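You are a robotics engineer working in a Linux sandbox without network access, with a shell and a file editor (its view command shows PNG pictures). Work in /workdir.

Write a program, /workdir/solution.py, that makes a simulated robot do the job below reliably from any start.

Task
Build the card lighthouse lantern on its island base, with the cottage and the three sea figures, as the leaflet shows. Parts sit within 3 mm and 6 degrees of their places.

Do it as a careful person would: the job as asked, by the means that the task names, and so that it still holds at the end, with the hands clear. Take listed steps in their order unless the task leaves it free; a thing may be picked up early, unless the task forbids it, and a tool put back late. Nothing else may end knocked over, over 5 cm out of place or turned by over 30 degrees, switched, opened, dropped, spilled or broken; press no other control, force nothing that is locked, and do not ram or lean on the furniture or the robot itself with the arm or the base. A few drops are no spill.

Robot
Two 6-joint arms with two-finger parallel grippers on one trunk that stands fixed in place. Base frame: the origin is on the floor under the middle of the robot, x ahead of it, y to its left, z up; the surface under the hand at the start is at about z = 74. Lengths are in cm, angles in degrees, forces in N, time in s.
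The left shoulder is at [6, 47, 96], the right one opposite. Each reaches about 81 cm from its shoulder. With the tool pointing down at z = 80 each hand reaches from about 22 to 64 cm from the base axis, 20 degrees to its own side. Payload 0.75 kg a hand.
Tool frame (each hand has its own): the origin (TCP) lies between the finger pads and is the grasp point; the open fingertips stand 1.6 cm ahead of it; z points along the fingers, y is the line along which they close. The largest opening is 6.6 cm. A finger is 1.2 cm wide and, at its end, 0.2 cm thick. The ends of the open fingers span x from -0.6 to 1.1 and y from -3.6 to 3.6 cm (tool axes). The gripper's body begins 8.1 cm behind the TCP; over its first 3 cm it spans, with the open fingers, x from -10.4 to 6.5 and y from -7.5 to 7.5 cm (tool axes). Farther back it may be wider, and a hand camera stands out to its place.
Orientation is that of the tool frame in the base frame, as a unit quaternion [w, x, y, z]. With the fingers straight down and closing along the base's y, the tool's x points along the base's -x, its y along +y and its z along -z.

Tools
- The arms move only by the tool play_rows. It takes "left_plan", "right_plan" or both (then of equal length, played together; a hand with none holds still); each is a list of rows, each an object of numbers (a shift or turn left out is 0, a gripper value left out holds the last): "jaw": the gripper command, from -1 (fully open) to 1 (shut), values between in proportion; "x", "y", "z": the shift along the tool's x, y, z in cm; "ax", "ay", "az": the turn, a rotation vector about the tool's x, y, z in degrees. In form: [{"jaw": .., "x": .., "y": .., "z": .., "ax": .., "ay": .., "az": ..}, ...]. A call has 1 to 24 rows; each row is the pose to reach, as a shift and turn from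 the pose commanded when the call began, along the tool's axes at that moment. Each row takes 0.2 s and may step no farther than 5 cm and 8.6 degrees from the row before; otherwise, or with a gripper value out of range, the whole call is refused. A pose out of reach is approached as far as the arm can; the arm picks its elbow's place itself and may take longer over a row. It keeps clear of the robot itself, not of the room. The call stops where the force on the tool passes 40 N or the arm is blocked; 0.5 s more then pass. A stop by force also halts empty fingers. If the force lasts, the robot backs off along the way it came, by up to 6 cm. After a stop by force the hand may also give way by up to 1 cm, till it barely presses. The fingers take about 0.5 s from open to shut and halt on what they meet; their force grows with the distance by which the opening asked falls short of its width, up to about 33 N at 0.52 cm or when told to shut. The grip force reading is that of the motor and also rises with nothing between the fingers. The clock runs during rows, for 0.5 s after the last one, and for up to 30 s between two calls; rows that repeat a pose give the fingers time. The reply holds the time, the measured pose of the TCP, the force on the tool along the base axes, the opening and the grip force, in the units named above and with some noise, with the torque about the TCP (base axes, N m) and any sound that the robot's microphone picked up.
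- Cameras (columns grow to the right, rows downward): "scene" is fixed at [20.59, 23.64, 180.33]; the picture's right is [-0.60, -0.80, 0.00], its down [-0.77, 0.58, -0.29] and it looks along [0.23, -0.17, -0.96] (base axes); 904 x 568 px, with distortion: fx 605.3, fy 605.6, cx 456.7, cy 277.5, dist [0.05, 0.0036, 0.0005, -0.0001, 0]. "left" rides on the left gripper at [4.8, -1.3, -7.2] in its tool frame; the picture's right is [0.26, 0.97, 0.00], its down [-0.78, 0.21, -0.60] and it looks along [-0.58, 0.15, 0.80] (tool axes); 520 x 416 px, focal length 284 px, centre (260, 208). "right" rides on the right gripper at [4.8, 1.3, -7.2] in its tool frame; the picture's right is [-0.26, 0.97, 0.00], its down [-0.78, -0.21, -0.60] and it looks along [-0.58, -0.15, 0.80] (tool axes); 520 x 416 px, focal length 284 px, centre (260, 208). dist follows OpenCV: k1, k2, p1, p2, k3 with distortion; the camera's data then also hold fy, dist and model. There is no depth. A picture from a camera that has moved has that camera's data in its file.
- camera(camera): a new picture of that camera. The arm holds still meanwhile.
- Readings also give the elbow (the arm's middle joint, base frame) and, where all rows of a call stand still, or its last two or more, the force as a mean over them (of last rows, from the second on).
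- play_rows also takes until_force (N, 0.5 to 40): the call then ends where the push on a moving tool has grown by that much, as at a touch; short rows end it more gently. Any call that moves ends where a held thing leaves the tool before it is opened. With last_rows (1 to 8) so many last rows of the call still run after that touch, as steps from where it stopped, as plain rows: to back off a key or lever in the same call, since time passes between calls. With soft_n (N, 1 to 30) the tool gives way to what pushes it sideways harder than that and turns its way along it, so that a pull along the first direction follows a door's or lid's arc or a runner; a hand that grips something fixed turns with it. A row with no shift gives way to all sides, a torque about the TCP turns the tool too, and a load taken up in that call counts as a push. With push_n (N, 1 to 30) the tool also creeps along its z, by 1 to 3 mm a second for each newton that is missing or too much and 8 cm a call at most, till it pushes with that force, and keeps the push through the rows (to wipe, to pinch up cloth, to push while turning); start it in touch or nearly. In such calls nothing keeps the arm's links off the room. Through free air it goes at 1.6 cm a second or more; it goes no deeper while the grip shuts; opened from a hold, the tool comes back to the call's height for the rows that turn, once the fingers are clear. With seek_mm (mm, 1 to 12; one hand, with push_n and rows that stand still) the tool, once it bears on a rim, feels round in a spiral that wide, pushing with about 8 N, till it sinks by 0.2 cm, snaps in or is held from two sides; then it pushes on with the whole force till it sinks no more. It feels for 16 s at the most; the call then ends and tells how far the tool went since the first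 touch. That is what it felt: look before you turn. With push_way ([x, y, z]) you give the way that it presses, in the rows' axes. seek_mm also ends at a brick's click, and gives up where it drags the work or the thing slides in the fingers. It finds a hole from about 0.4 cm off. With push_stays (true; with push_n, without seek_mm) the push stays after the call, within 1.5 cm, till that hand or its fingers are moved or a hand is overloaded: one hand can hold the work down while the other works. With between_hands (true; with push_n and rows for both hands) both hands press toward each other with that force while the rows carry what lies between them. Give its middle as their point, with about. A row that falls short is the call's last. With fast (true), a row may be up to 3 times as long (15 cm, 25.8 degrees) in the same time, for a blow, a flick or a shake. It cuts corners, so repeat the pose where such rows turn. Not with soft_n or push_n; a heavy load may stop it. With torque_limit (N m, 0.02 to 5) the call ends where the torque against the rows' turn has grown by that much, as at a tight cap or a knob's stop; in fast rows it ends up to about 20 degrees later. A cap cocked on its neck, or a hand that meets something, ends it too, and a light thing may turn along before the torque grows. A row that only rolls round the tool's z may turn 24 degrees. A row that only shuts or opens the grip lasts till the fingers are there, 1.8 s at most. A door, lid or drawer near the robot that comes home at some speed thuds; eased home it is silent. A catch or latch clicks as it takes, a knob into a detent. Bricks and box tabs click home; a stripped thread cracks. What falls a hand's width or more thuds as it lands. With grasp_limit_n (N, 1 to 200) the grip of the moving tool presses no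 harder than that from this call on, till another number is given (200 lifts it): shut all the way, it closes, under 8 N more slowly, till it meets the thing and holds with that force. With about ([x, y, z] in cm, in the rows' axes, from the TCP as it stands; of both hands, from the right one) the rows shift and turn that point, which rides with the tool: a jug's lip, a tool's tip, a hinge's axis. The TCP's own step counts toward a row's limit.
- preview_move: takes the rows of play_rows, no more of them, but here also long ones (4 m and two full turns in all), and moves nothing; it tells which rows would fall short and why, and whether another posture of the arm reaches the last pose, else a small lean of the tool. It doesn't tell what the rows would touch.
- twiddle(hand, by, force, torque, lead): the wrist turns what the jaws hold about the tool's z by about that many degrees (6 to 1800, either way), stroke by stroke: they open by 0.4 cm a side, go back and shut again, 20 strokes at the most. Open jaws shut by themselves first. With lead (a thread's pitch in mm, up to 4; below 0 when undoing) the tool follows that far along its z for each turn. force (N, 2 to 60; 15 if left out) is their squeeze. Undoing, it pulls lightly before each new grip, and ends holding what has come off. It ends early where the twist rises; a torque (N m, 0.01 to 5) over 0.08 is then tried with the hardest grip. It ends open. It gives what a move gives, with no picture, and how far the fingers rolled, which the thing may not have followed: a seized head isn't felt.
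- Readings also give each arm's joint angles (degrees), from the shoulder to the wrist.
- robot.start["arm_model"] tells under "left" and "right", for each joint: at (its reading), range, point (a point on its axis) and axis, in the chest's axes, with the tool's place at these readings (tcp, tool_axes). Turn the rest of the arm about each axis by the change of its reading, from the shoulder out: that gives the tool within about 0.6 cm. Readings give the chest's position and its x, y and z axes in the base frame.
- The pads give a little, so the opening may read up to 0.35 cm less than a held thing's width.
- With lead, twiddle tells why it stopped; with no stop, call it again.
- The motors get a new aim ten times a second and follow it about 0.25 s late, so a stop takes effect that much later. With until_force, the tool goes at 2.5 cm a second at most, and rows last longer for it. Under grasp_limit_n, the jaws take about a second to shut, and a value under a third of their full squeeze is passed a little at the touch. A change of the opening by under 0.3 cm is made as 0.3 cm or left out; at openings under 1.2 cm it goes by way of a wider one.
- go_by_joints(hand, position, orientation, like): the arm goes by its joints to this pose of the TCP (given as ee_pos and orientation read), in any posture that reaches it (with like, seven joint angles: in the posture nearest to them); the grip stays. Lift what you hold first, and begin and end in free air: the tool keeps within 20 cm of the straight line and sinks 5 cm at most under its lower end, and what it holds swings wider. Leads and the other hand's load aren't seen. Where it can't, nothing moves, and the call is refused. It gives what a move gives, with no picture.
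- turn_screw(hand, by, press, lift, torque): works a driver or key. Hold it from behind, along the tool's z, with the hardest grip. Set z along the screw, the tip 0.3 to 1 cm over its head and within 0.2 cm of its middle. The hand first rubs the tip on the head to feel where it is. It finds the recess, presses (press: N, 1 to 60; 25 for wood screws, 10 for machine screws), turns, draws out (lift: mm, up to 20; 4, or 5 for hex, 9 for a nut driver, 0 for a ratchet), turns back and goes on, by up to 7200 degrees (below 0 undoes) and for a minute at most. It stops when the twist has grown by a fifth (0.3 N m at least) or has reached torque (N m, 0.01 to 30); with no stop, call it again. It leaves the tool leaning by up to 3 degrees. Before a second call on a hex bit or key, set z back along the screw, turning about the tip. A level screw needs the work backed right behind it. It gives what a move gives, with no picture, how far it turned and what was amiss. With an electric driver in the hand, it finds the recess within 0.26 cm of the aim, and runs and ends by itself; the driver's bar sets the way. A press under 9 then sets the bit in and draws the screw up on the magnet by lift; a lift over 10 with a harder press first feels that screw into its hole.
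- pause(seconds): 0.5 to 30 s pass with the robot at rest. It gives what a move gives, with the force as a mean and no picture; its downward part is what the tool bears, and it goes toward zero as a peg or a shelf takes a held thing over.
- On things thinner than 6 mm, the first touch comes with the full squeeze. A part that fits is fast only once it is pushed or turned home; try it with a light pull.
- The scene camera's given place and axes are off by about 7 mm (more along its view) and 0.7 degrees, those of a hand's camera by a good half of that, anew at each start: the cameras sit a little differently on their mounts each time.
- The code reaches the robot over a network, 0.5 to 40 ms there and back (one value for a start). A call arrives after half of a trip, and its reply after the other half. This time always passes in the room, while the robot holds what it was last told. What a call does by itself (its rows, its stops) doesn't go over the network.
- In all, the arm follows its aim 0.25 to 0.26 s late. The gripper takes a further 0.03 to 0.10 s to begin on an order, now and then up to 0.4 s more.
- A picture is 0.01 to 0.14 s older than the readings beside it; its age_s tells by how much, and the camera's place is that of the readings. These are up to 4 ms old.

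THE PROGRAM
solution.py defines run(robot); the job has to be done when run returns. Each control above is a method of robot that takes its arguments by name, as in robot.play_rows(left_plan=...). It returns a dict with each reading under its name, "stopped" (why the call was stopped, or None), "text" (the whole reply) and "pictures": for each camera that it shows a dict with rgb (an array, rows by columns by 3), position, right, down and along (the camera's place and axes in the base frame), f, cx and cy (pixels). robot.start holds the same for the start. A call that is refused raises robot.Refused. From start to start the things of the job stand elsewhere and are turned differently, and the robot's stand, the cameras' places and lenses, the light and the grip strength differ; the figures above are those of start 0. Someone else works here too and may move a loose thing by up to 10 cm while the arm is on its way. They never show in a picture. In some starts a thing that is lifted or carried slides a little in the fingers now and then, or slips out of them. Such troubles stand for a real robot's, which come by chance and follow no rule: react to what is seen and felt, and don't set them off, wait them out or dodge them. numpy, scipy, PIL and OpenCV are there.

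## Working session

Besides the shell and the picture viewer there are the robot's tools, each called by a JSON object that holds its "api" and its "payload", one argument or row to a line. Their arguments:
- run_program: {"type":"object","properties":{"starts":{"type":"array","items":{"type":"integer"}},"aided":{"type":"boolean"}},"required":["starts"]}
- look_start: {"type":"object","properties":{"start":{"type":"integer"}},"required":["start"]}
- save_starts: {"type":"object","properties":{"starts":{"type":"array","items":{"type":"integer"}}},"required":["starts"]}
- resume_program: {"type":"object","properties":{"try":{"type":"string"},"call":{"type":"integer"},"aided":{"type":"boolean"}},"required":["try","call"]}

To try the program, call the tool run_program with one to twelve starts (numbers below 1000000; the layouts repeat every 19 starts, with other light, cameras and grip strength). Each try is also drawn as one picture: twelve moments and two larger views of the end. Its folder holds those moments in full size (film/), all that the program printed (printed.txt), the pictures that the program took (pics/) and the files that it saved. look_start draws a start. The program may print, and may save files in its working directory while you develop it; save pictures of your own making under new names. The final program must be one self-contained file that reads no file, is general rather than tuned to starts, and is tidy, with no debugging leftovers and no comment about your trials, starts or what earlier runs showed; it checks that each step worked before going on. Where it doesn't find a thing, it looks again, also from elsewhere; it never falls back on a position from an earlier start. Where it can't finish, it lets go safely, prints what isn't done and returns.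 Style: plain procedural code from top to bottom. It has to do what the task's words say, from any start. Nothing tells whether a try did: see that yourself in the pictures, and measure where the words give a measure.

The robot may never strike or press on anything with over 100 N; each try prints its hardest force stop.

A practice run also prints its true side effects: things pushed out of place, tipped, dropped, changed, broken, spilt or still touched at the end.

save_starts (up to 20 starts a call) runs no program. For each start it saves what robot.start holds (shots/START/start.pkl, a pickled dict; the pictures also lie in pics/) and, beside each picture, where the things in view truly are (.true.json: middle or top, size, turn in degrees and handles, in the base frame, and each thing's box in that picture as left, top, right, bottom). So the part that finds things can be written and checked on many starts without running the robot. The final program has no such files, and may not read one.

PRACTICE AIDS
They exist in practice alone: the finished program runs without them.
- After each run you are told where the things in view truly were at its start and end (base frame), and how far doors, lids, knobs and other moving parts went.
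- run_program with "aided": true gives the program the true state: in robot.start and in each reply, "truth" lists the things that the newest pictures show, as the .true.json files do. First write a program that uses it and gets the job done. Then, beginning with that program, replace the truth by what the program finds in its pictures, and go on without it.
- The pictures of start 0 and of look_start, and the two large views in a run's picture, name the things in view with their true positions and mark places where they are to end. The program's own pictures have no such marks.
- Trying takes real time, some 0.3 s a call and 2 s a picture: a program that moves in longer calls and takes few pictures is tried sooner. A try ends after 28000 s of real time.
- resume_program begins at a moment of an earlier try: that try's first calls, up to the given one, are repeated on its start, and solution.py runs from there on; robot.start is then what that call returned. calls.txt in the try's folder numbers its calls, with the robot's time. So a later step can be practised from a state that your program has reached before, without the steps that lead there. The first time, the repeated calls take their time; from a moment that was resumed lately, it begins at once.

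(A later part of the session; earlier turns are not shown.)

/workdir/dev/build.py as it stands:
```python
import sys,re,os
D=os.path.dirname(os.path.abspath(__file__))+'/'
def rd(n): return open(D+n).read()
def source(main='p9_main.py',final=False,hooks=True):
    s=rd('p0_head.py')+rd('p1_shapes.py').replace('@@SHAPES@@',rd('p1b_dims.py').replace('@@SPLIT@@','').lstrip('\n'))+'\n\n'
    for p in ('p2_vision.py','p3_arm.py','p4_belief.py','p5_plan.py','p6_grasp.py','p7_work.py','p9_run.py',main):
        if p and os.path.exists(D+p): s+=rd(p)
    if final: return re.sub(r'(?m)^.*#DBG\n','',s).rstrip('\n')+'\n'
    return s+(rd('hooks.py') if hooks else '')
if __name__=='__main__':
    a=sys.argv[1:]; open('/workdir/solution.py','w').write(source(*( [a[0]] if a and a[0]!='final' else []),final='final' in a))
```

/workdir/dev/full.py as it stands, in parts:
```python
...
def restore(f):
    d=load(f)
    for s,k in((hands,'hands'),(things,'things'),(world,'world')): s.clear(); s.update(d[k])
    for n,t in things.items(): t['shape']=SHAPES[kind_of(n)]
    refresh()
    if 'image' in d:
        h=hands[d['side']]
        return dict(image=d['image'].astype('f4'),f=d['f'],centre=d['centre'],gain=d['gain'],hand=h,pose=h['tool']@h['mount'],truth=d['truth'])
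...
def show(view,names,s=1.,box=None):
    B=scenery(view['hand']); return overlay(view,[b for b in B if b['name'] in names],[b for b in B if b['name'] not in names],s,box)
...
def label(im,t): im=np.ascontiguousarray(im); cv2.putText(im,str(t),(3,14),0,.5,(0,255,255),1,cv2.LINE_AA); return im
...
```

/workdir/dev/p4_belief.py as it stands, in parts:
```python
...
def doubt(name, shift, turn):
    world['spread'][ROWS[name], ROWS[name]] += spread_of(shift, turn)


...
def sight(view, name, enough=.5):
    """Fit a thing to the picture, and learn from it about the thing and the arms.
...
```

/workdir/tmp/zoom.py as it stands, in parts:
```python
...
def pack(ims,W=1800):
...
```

View /workdir/tmp/a.png

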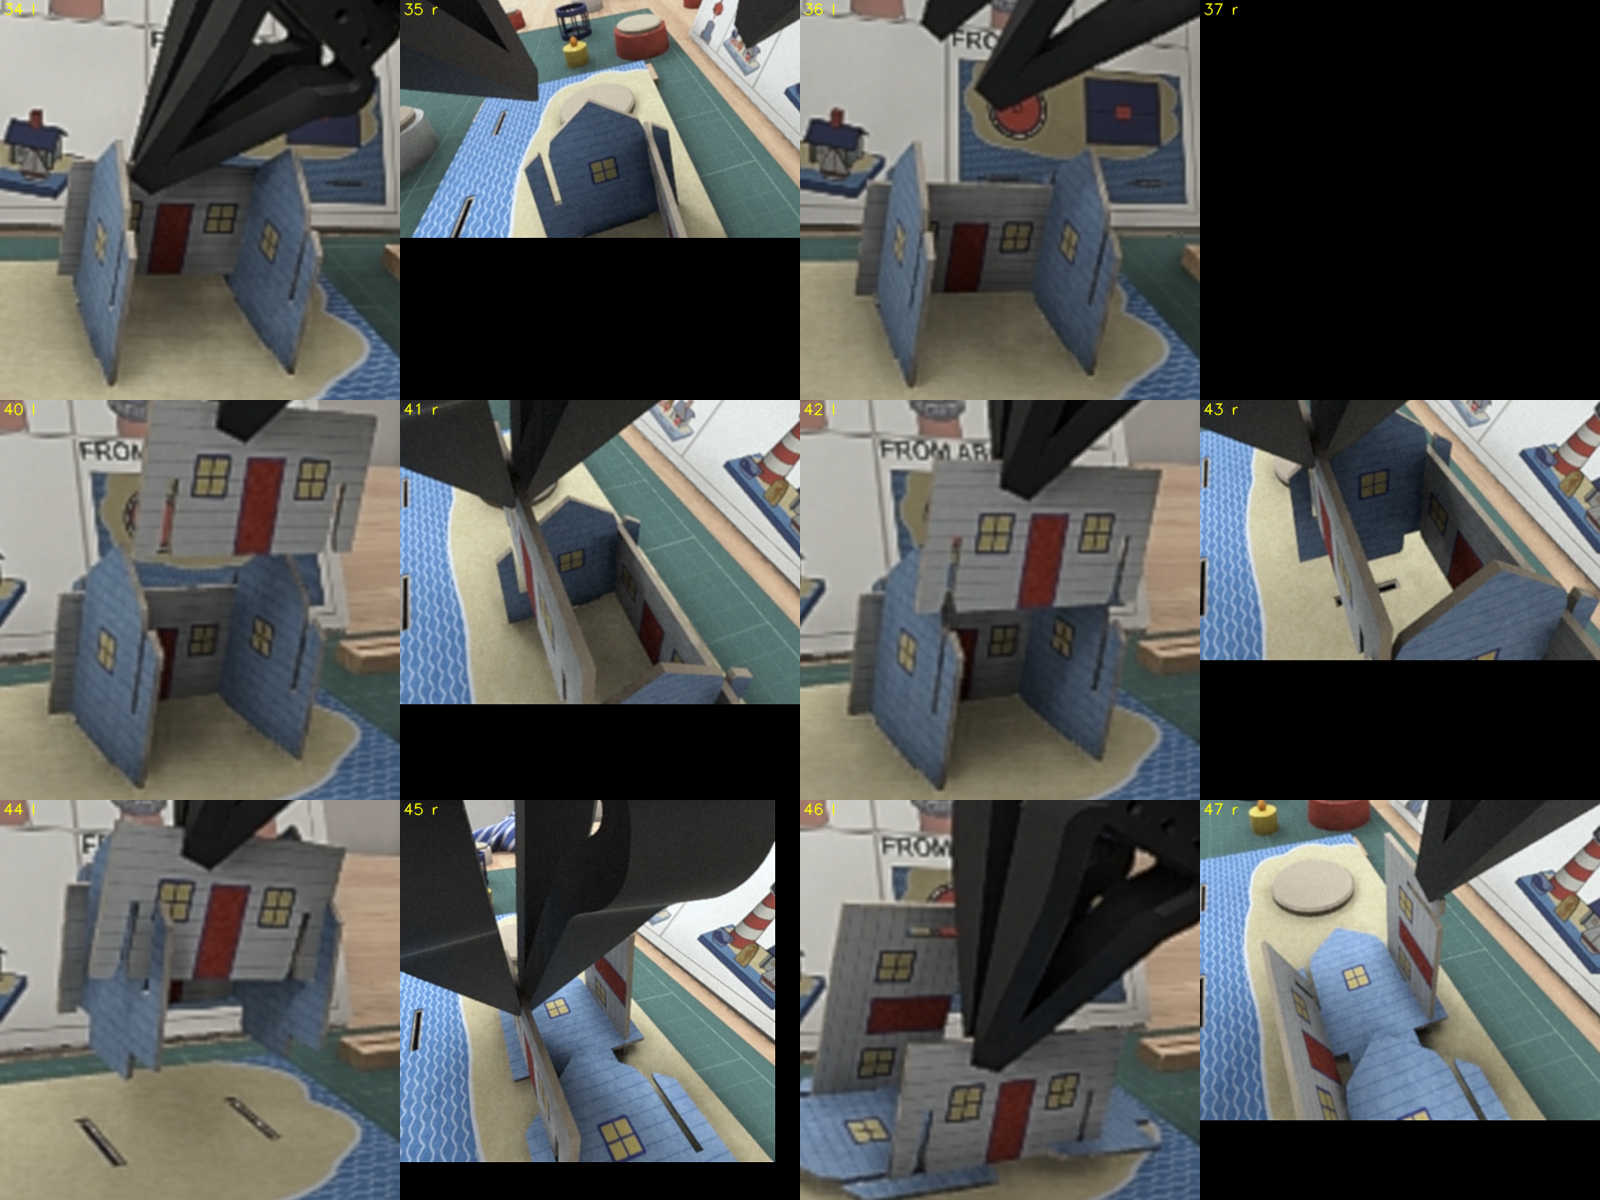

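```bash
cd /workdir; sed -n '/PIC 39/,/sunk more/p' runs/013_start14/log.txt | cut -c1-150; cat > tmp/v1.py <<'E'
import sys; sys.path.insert(0,'/workdir/dev')
from full import *
d=glob.glob(f'/workdir/runs/{int(sys.argv[1]):03d}_*')[0]; name=sys.argv[2]; ims=[]
for n in sys.argv[4:]:
    v=restore(f'{d}/s{int(n):03d}.pk'); sight(v,'island'); doubt(name,.1,2); sight(v,name,.2); ims.append(label(show(v,[name],float(sys.argv[3]),True),n))
cv2.imwrite('/workdir/tmp/a.png',pack(ims,1700))
E
export OMP_NUM_THREADS=1 OPENBLAS_NUM_THREADS=1; python tmp/v1.py 13 "wall b" 4 39 40 41 42
```

```text
132|297|278 PIC 39 right [0.94 0.95 1.02]
132|297|279   sight right island 0.91 286 [0.06 -0.04 -0.08 -0.25 -0.21 -0.10] sd [0.10 0.10 0.08 0.27 0.27 0.27]
133|297|279 PIC 40 left [0.80 0.79 0.84]
133|297|280   sight left island 0.95 413 [0.06 -0.01 0.01 0.02 -0.15 -0.03] sd [0.08 0.09 0.08 0.23 0.23 0.23]
133|297|280   sight right gable a 0.71 77 [0.02 0.04 0.01 -0.00 -0.09 0.03] sd [0.02 0.03 0.03 0.21 0.19 0.19]
133|297|280   sight left gable a 0.62 78 [0.01 0.02 -0.01 -0.01 0.00 0.07] sd [0.03 0.02 0.02 0.18 0.18 0.18]
133|297|280   sight right gable b 0.93 13 [0.01 0.02 0.01 -0.15 0.06 0.00] sd [0.02 0.03 0.03 0.28 0.31 0.25]
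133|297|280   sight left gable b 0.61 78 [0.01 0.01 -0.01 -0.00 -0.05 0.05] sd [0.03 0.02 0.03 0.25 0.30 0.23]
133|297|280   sight right wall b 0.44 60 [-0.01 0.03 0.08 0.28 0.44 0.41] sd [0.21 0.21 0.17 3.54 3.54 3.54]
133|297|280   sight left wall b 0.58 73 [-0.09 0.00 -0.36 0.02 0.04 1.20] sd [0.21 0.21 0.17 3.54 3.54 3.54]
133|297|280   seen wall b [-0.13 -0.01 -1.74] [-0.08 -0.35 -0.89] ([52.8, -7.2, 85.0], 90.0, 91)
134|301|283    steer [-0.09 -0.18 0.18] [-0.12 0.23 -0.69 0.52 0.25 -0.01]
135|304|286    steer [0.07 0.04 -0.10] [0.07 0.06 0.03 -0.19 0.08 0.29]
136|307|289    steer [0.03 0.01 0.07] [0.00 -0.23 0.32 0.02 -0.15 0.07]
137|307|289 PIC 41 right [0.99 0.99 1.07]
137|307|290   sight right island 0.94 255 [0.04 -0.04 -0.04 0.02 -0.09 0.02] sd [0.04 0.04 0.04 0.15 0.14 0.14]
138|307|290 PIC 42 left [0.79 0.79 0.83]
138|307|290   sight left island 0.95 413 [-0.03 0.01 0.00 -0.02 0.03 0.01] sd [0.03 0.03 0.03 0.11 0.12 0.11]
138|307|290   sight right gable a 0.73 77 [0.02 0.01 -0.02 0.01 -0.13 0.04] sd [0.02 0.03 0.03 0.18 0.18 0.17]
138|307|290   sight left gable a 0.61 73 [0.01 0.01 0.01 -0.01 -0.00 0.04] sd [0.02 0.02 0.02 0.16 0.17 0.17]
138|307|291   sight right gable b 0.65 34 [0.02 -0.01 0.02 -0.02 0.03 -0.05] sd [0.02 0.02 0.03 0.25 0.29 0.22]
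138|307|291   sight left gable b 0.73 66 [-0.00 0.00 -0.01 0.02 -0.04 0.03] sd [0.02 0.02 0.02 0.23 0.28 0.21]
138|307|291   sight right wall b 0.49 69 [0.08 0.06 0.07 -0.74 1.71 -1.21] sd [0.14 0.10 0.05 0.69 1.65 0.85]
138|307|291   sight left wall b 0.59 64 [0.23 -0.02 0.09 0.74 0.10 -1.27] sd [0.14 0.10 0.05 0.69 1.65 0.85]
138|307|291   seen wall b [0.20 0.01 0.02] [-0.65 -0.32 1.20] ([52.9, -7.0, 83.5], 90.0, 91)
139|311|294    steer [-0.06 -0.11 0.56] [0.05 -0.57 0.07 0.01 -0.00 -0.13]
140|314|296    steer [0.07 0.08 -0.44] [-0.01 0.18 0.46 0.01 -0.38 -0.23]
141|317|299    steer [-0.07 0.00 -0.08] [-0.01 0.05 0.04 -0.07 -0.21 0.01]
142|320|301    steer [-0.04 0.04 0.01] [-0.05 0.36 -0.75 -0.08 0.62 0.06]
142|320|301   hover wall b [-0.04 0.04 0.01]
144|326|315   sunk wall b [0.31 0.61 -1.59]
145|327|318   sunk more wall b [0.40 0.83 -1.53]
  sight right island 0.91 286 [0.06 -0.04 -0.08 -0.25 -0.21 -0.10] sd [0.10 0.10 0.08 0.27 0.27 0.27]
  sight right wall b 0.46 64 [-0.02 0.01 0.11 0.09 0.45 0.32] sd [0.24 0.24 0.20 4.06 4.06 4.06]
  sight left island 0.95 413 [0.06 -0.01 0.01 0.02 -0.15 -0.03] sd [0.08 0.09 0.08 0.23 0.23 0.23]
  sight left wall b 0.56 72 [-0.09 -0.02 -0.38 0.16 -0.21 1.00] sd [0.25 0.25 0.20 4.07 4.07 4.06]
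  sight right island 0.94 255 [0.04 -0.04 -0.04 0.02 -0.09 0.02] sd [0.04 0.04 0.04 0.15 0.14 0.14]
  sight right wall b 0.53 73 [0.09 0.13 0.15 -0.73 1.11 -0.69] sd [0.18 0.16 0.11 2.12 2.59 2.17]
  sight left island 0.95 413 [-0.03 0.01 0.00 -0.02 0.03 0.01] sd [0.03 0.03 0.03 0.11 0.12 0.11]
  sight left wall b 0.63 72 [0.08 0.10 0.22 0.62 -0.26 -0.67] sd [0.18 0.16 0.11 2.12 2.59 2.17]
```

View /workdir/tmp/a.png

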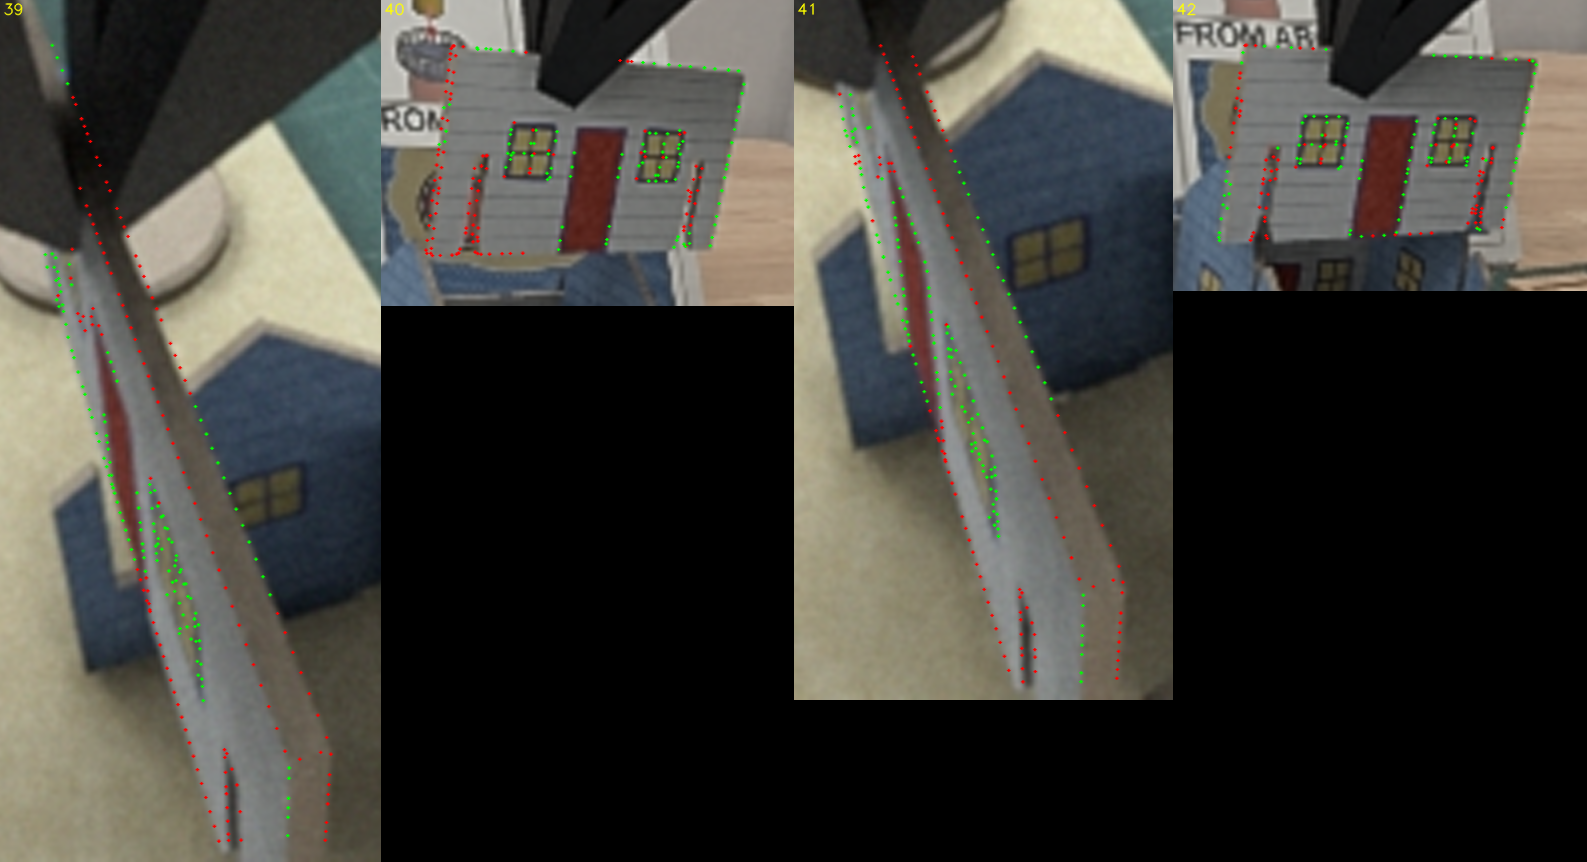

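```bash
cd /workdir; ls; ls dev tmp; wc -l dev/*.py; cat dev/p0_head.py dev/p1_shapes.py
```

```text
dev
pics
runs
shots
solution.py
start0
tmp
dev:
build.py
calib.py
core.py
full.py
hooks.py
kin0.py
lib0.py
m_rep.py
m_survey.py
p0_head.py
p1_shapes.py
p1b_dims.py
p2_vision.py
p3_arm.py
p4_belief.py
p5_plan.py
p6_grasp.py
p7_work.py
p9_main.py
p9_run.py

tmp:
a.png
b.png
ba.py
coast.py
crop.py
e1.py
e2.py
f1.py
f2.py
g.py
g1.py
k1.py
k2.py
k3.py
k4.py
k5.py
l1.py
l2.py
lay.py
leaf.png
lg.sh
m1.png
m2.png
m3.png
mont.py
mounts.pk
o1
o2
ortho.py
pk.py
plot.py
poses4.pk
s1.py
sfm.py
sheet.py
t1.py
v1.py
w1.pk
w1.py
w2.pk
w2.py
w3.py
w4.pk
w4.py
w5.pk
w5.py
w6.py
w7.py
w8.pk
w8.py
zoom.py
   11 dev/build.py
   70 dev/calib.py
   31 dev/core.py
   46 dev/full.py
   40 dev/hooks.py
   51 dev/kin0.py
   35 dev/lib0.py
   20 dev/m_rep.py
    5 dev/m_survey.py
   61 dev/p0_head.py
  115 dev/p1_shapes.py
  168 dev/p1b_dims.py
  234 dev/p2_vision.py
  190 dev/p3_arm.py
  282 dev/p4_belief.py
  175 dev/p5_plan.py
  152 dev/p6_grasp.py
  179 dev/p7_work.py
   11 dev/p9_main.py
   31 dev/p9_run.py
 1907 total
"""Build the card lighthouse lantern: cottage, tower and sea figures, in the leaflet's order.

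Lengths are in cm, angles in degrees, and a pose is a 4 x 4 matrix.  Every part is found by fitting a
model of its shape to the pictures, and is steered to its seat by the camera of the hand that holds it.
"""
import cv2
import numpy as np
from numpy.lib.stride_tricks import sliding_window_view
from scipy.ndimage import gaussian_filter1d
from scipy.spatial import ConvexHull
from scipy.spatial.transform import Rotation

inv, norm = np.linalg.inv, np.linalg.norm
X, Y, Z = np.eye(3)


# ---------------------------------------------------------------- poses

def pose(shift=(0, 0, 0), turn=(0, 0, 0)):
    """The pose of a shift and a rotation vector."""
    T = np.eye(4)
    T[:3, :3] = cv2.Rodrigues(np.radians(np.array(turn, float)))[0]
    T[:3, 3] = shift
    return T


def apply(T, points):
    return np.asarray(points, float) @ T[:3, :3].T + T[:3, 3]


def turn_of(R):
    return np.degrees(Rotation.from_matrix(R[:3, :3]).as_rotvec())


def gap(A, B):
    """Shift and turn, along the base axes, that take pose B to pose A."""
    return np.r_[A[:3, 3] - B[:3, 3], turn_of(A[:3, :3] @ B[:3, :3].T)]


def nudged(T, step):
    """Pose T after a shift and a turn about its own origin, both along the base axes."""
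    return pose(T[:3, 3] + step[:3], step[3:]) @ pose(-T[:3, 3]) @ T


def unit(v):
    return v / (norm(v, axis=-1, keepdims=True) + 1e-12)


def angle(a, b):
    return np.degrees(np.arctan2(norm(np.cross(a, b)), np.dot(a, b)))


def swing(a, b):
    """The shortest rotation vector from direction a to direction b."""
    return unit(np.cross(a, b)) * angle(a, b)


def heading(v):
    return np.degrees(np.arctan2(v[1], v[0]))


# ---------------------------------------------------------------- shapes of the kit and the gripper

PAINT = dict(
    backdrop=(170, 165, 155), table=(200, 172, 136), mat=(81, 107, 96), wood=(192, 168, 131),
    paper=(235, 235, 217), sea=(116, 154, 194), foam=(220, 228, 226), sand=(219, 215, 168),
    side=(58, 80, 116), tan=(192, 178, 150), lining=(147, 137, 108), slot=(30, 34, 42), hole=(0, 0, 0),
    red=(180, 84, 68), white=(222, 222, 208), navy=(65, 69, 100), yellow=(228, 197, 84),
    orange=(290, 200, 68), gable=(140, 167, 193), wall=(205, 208, 191), pane=(212, 198, 137),
    frame=(80, 85, 115), pale=(148, 168, 199), whale=(56, 66, 127), ochre=(190, 173, 100),
    amber=(172, 125, 47), sail=(206, 213, 204), brick=(136, 61, 46), cut=(205, 195, 168), finger=(52, 51, 46))
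PAINT_NAMES = list(PAINT)
COLOURS = np.array(list(PAINT.values()), np.float32)


def triangles(corners):
    """Cut a flat polygon into triangles by clipping its ears."""
    P = np.array(corners, float)
    up = np.cross(P, np.roll(P, -1, 0)).sum(0)
    out = []
    while len(P) > 3:
        for i in range(len(P)):
            ear = P[[i - 1, i, (i + 1) % len(P)]]
            sides = np.roll(ear, -1, 0) - ear
            inside = (np.cross(sides, P[:, None] - ear) @ up > 1e-9).all(1)
            if np.cross(sides[0], sides[1]) @ up > 0 and not inside.any():
                break
        out.append(ear)
        P = np.delete(P, i, 0)
    return out + [P]


def flat(corners, paint):
    return [(t, paint) for t in triangles(corners)]


def band(low, high, paint):
    """The faces between two closed loops of equally many points."""
    return [(np.array(t, float), paint) for i in range(len(low))
            for t in ((low[i - 1], low[i], high[i]), (low[i - 1], high[i], high[i - 1]))]


def level(points, z):
    return [(x, y, z) for x, y in points]


def oblong(x0, x1, y0, y1):
    return [(x0, y0), (x1, y0), (x1, y1), (x0, y1)]


def block(x0, x1, y0, y1, z0, z1, paint, top=None):
    low, high = level(oblong(x0, x1, y0, y1), z0), level(oblong(x0, x1, y0, y1), z1)
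    return band(low, high, paint) + flat(high, top or paint)


def ring(radius, z, count=32):
    a = np.arange(count) * 2 * np.pi / count
    return np.c_[radius * np.cos(a), radius * np.sin(a), np.full(count, z)]


def lathe(profile):
    """A round body from (radius, height, paint of the stretch that ends here)."""
    return [face for (r0, z0, _), (r1, z1, paint) in zip(profile, profile[1:])
            for face in band(ring(r0, z0), ring(r1, z1), paint)]


def card(outline, paint, back, prints):
    """A 2 mm card that stands in its y-z plane; outlines are drawn as seen from the front (-x)."""
    def face(points, x):
        return [(x, -u, v) for u, v in points]
    faces = flat(face(outline, -.1), paint) + flat(face(outline, .1), back)
    faces += band(face(outline, -.1), face(outline, .1), 'cut')
    for layer, (points, ink) in enumerate(prints):
        for side in (-1, 1) if back == paint else (-1,):
            faces += flat(face(points, side * (.101 + .0004 * layer)), ink)
    return faces


def mirrored(half):
    return list(half) + [(-u, v) for u, v in half[::-1] if u]


def moved(faces, T):
    return [(apply(T, t), paint) for t, paint in faces]


def mesh(faces, spacing=.1):
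    """Triangles with their paints, and points along all the edges that can show in a picture."""
    faces = [(t, p) for t, p in faces if norm(np.cross(t[1] - t[0], t[2] - t[0])) > 1e-7]
    tris = np.array([t for t, _ in faces])
    paint = np.array([PAINT_NAMES.index(p) for _, p in faces])
    normals = unit(np.cross(tris[:, 1] - tris[:, 0], tris[:, 2] - tris[:, 0]))
    users = {}
    for k, corners in enumerate(np.round(tris, 4).tolist()):
        for i in range(3):
            users.setdefault(tuple(sorted((tuple(corners[i - 1]), tuple(corners[i - 2])))), []).append((k, i))
    edges, sharp, points, edge_of = [], [], [], []
    for (a, b), used in users.items():
        (k, i), (m, j) = used[0], used[-1]
        bend = abs(normals[k] @ normals[m])
        marked = len(used) != 2 or paint[k] != paint[m] or bend < .6
        if marked or bend < .9999:
            count = int(np.ceil(norm(np.subtract(b, a)) / spacing))
            points.append(a + np.outer((np.arange(count) + .5) / count, np.subtract(b, a)))
            edge_of += [len(edges)] * count
            edges.append((a, b, tris[k, i], tris[m, j]))
            sharp.append(marked)
    corners = tris.reshape(-1, 3)
    centre = (corners.min(0) + corners.max(0)) / 2
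    return dict(tris=tris, paint=paint, normals=normals, edges=np.array(edges), sharp=np.array(sharp),
                points=np.vstack(points), edge_of=np.array(edge_of), centre=centre,
                radius=norm(corners - centre, axis=1).max())


@@SHAPES@@
```

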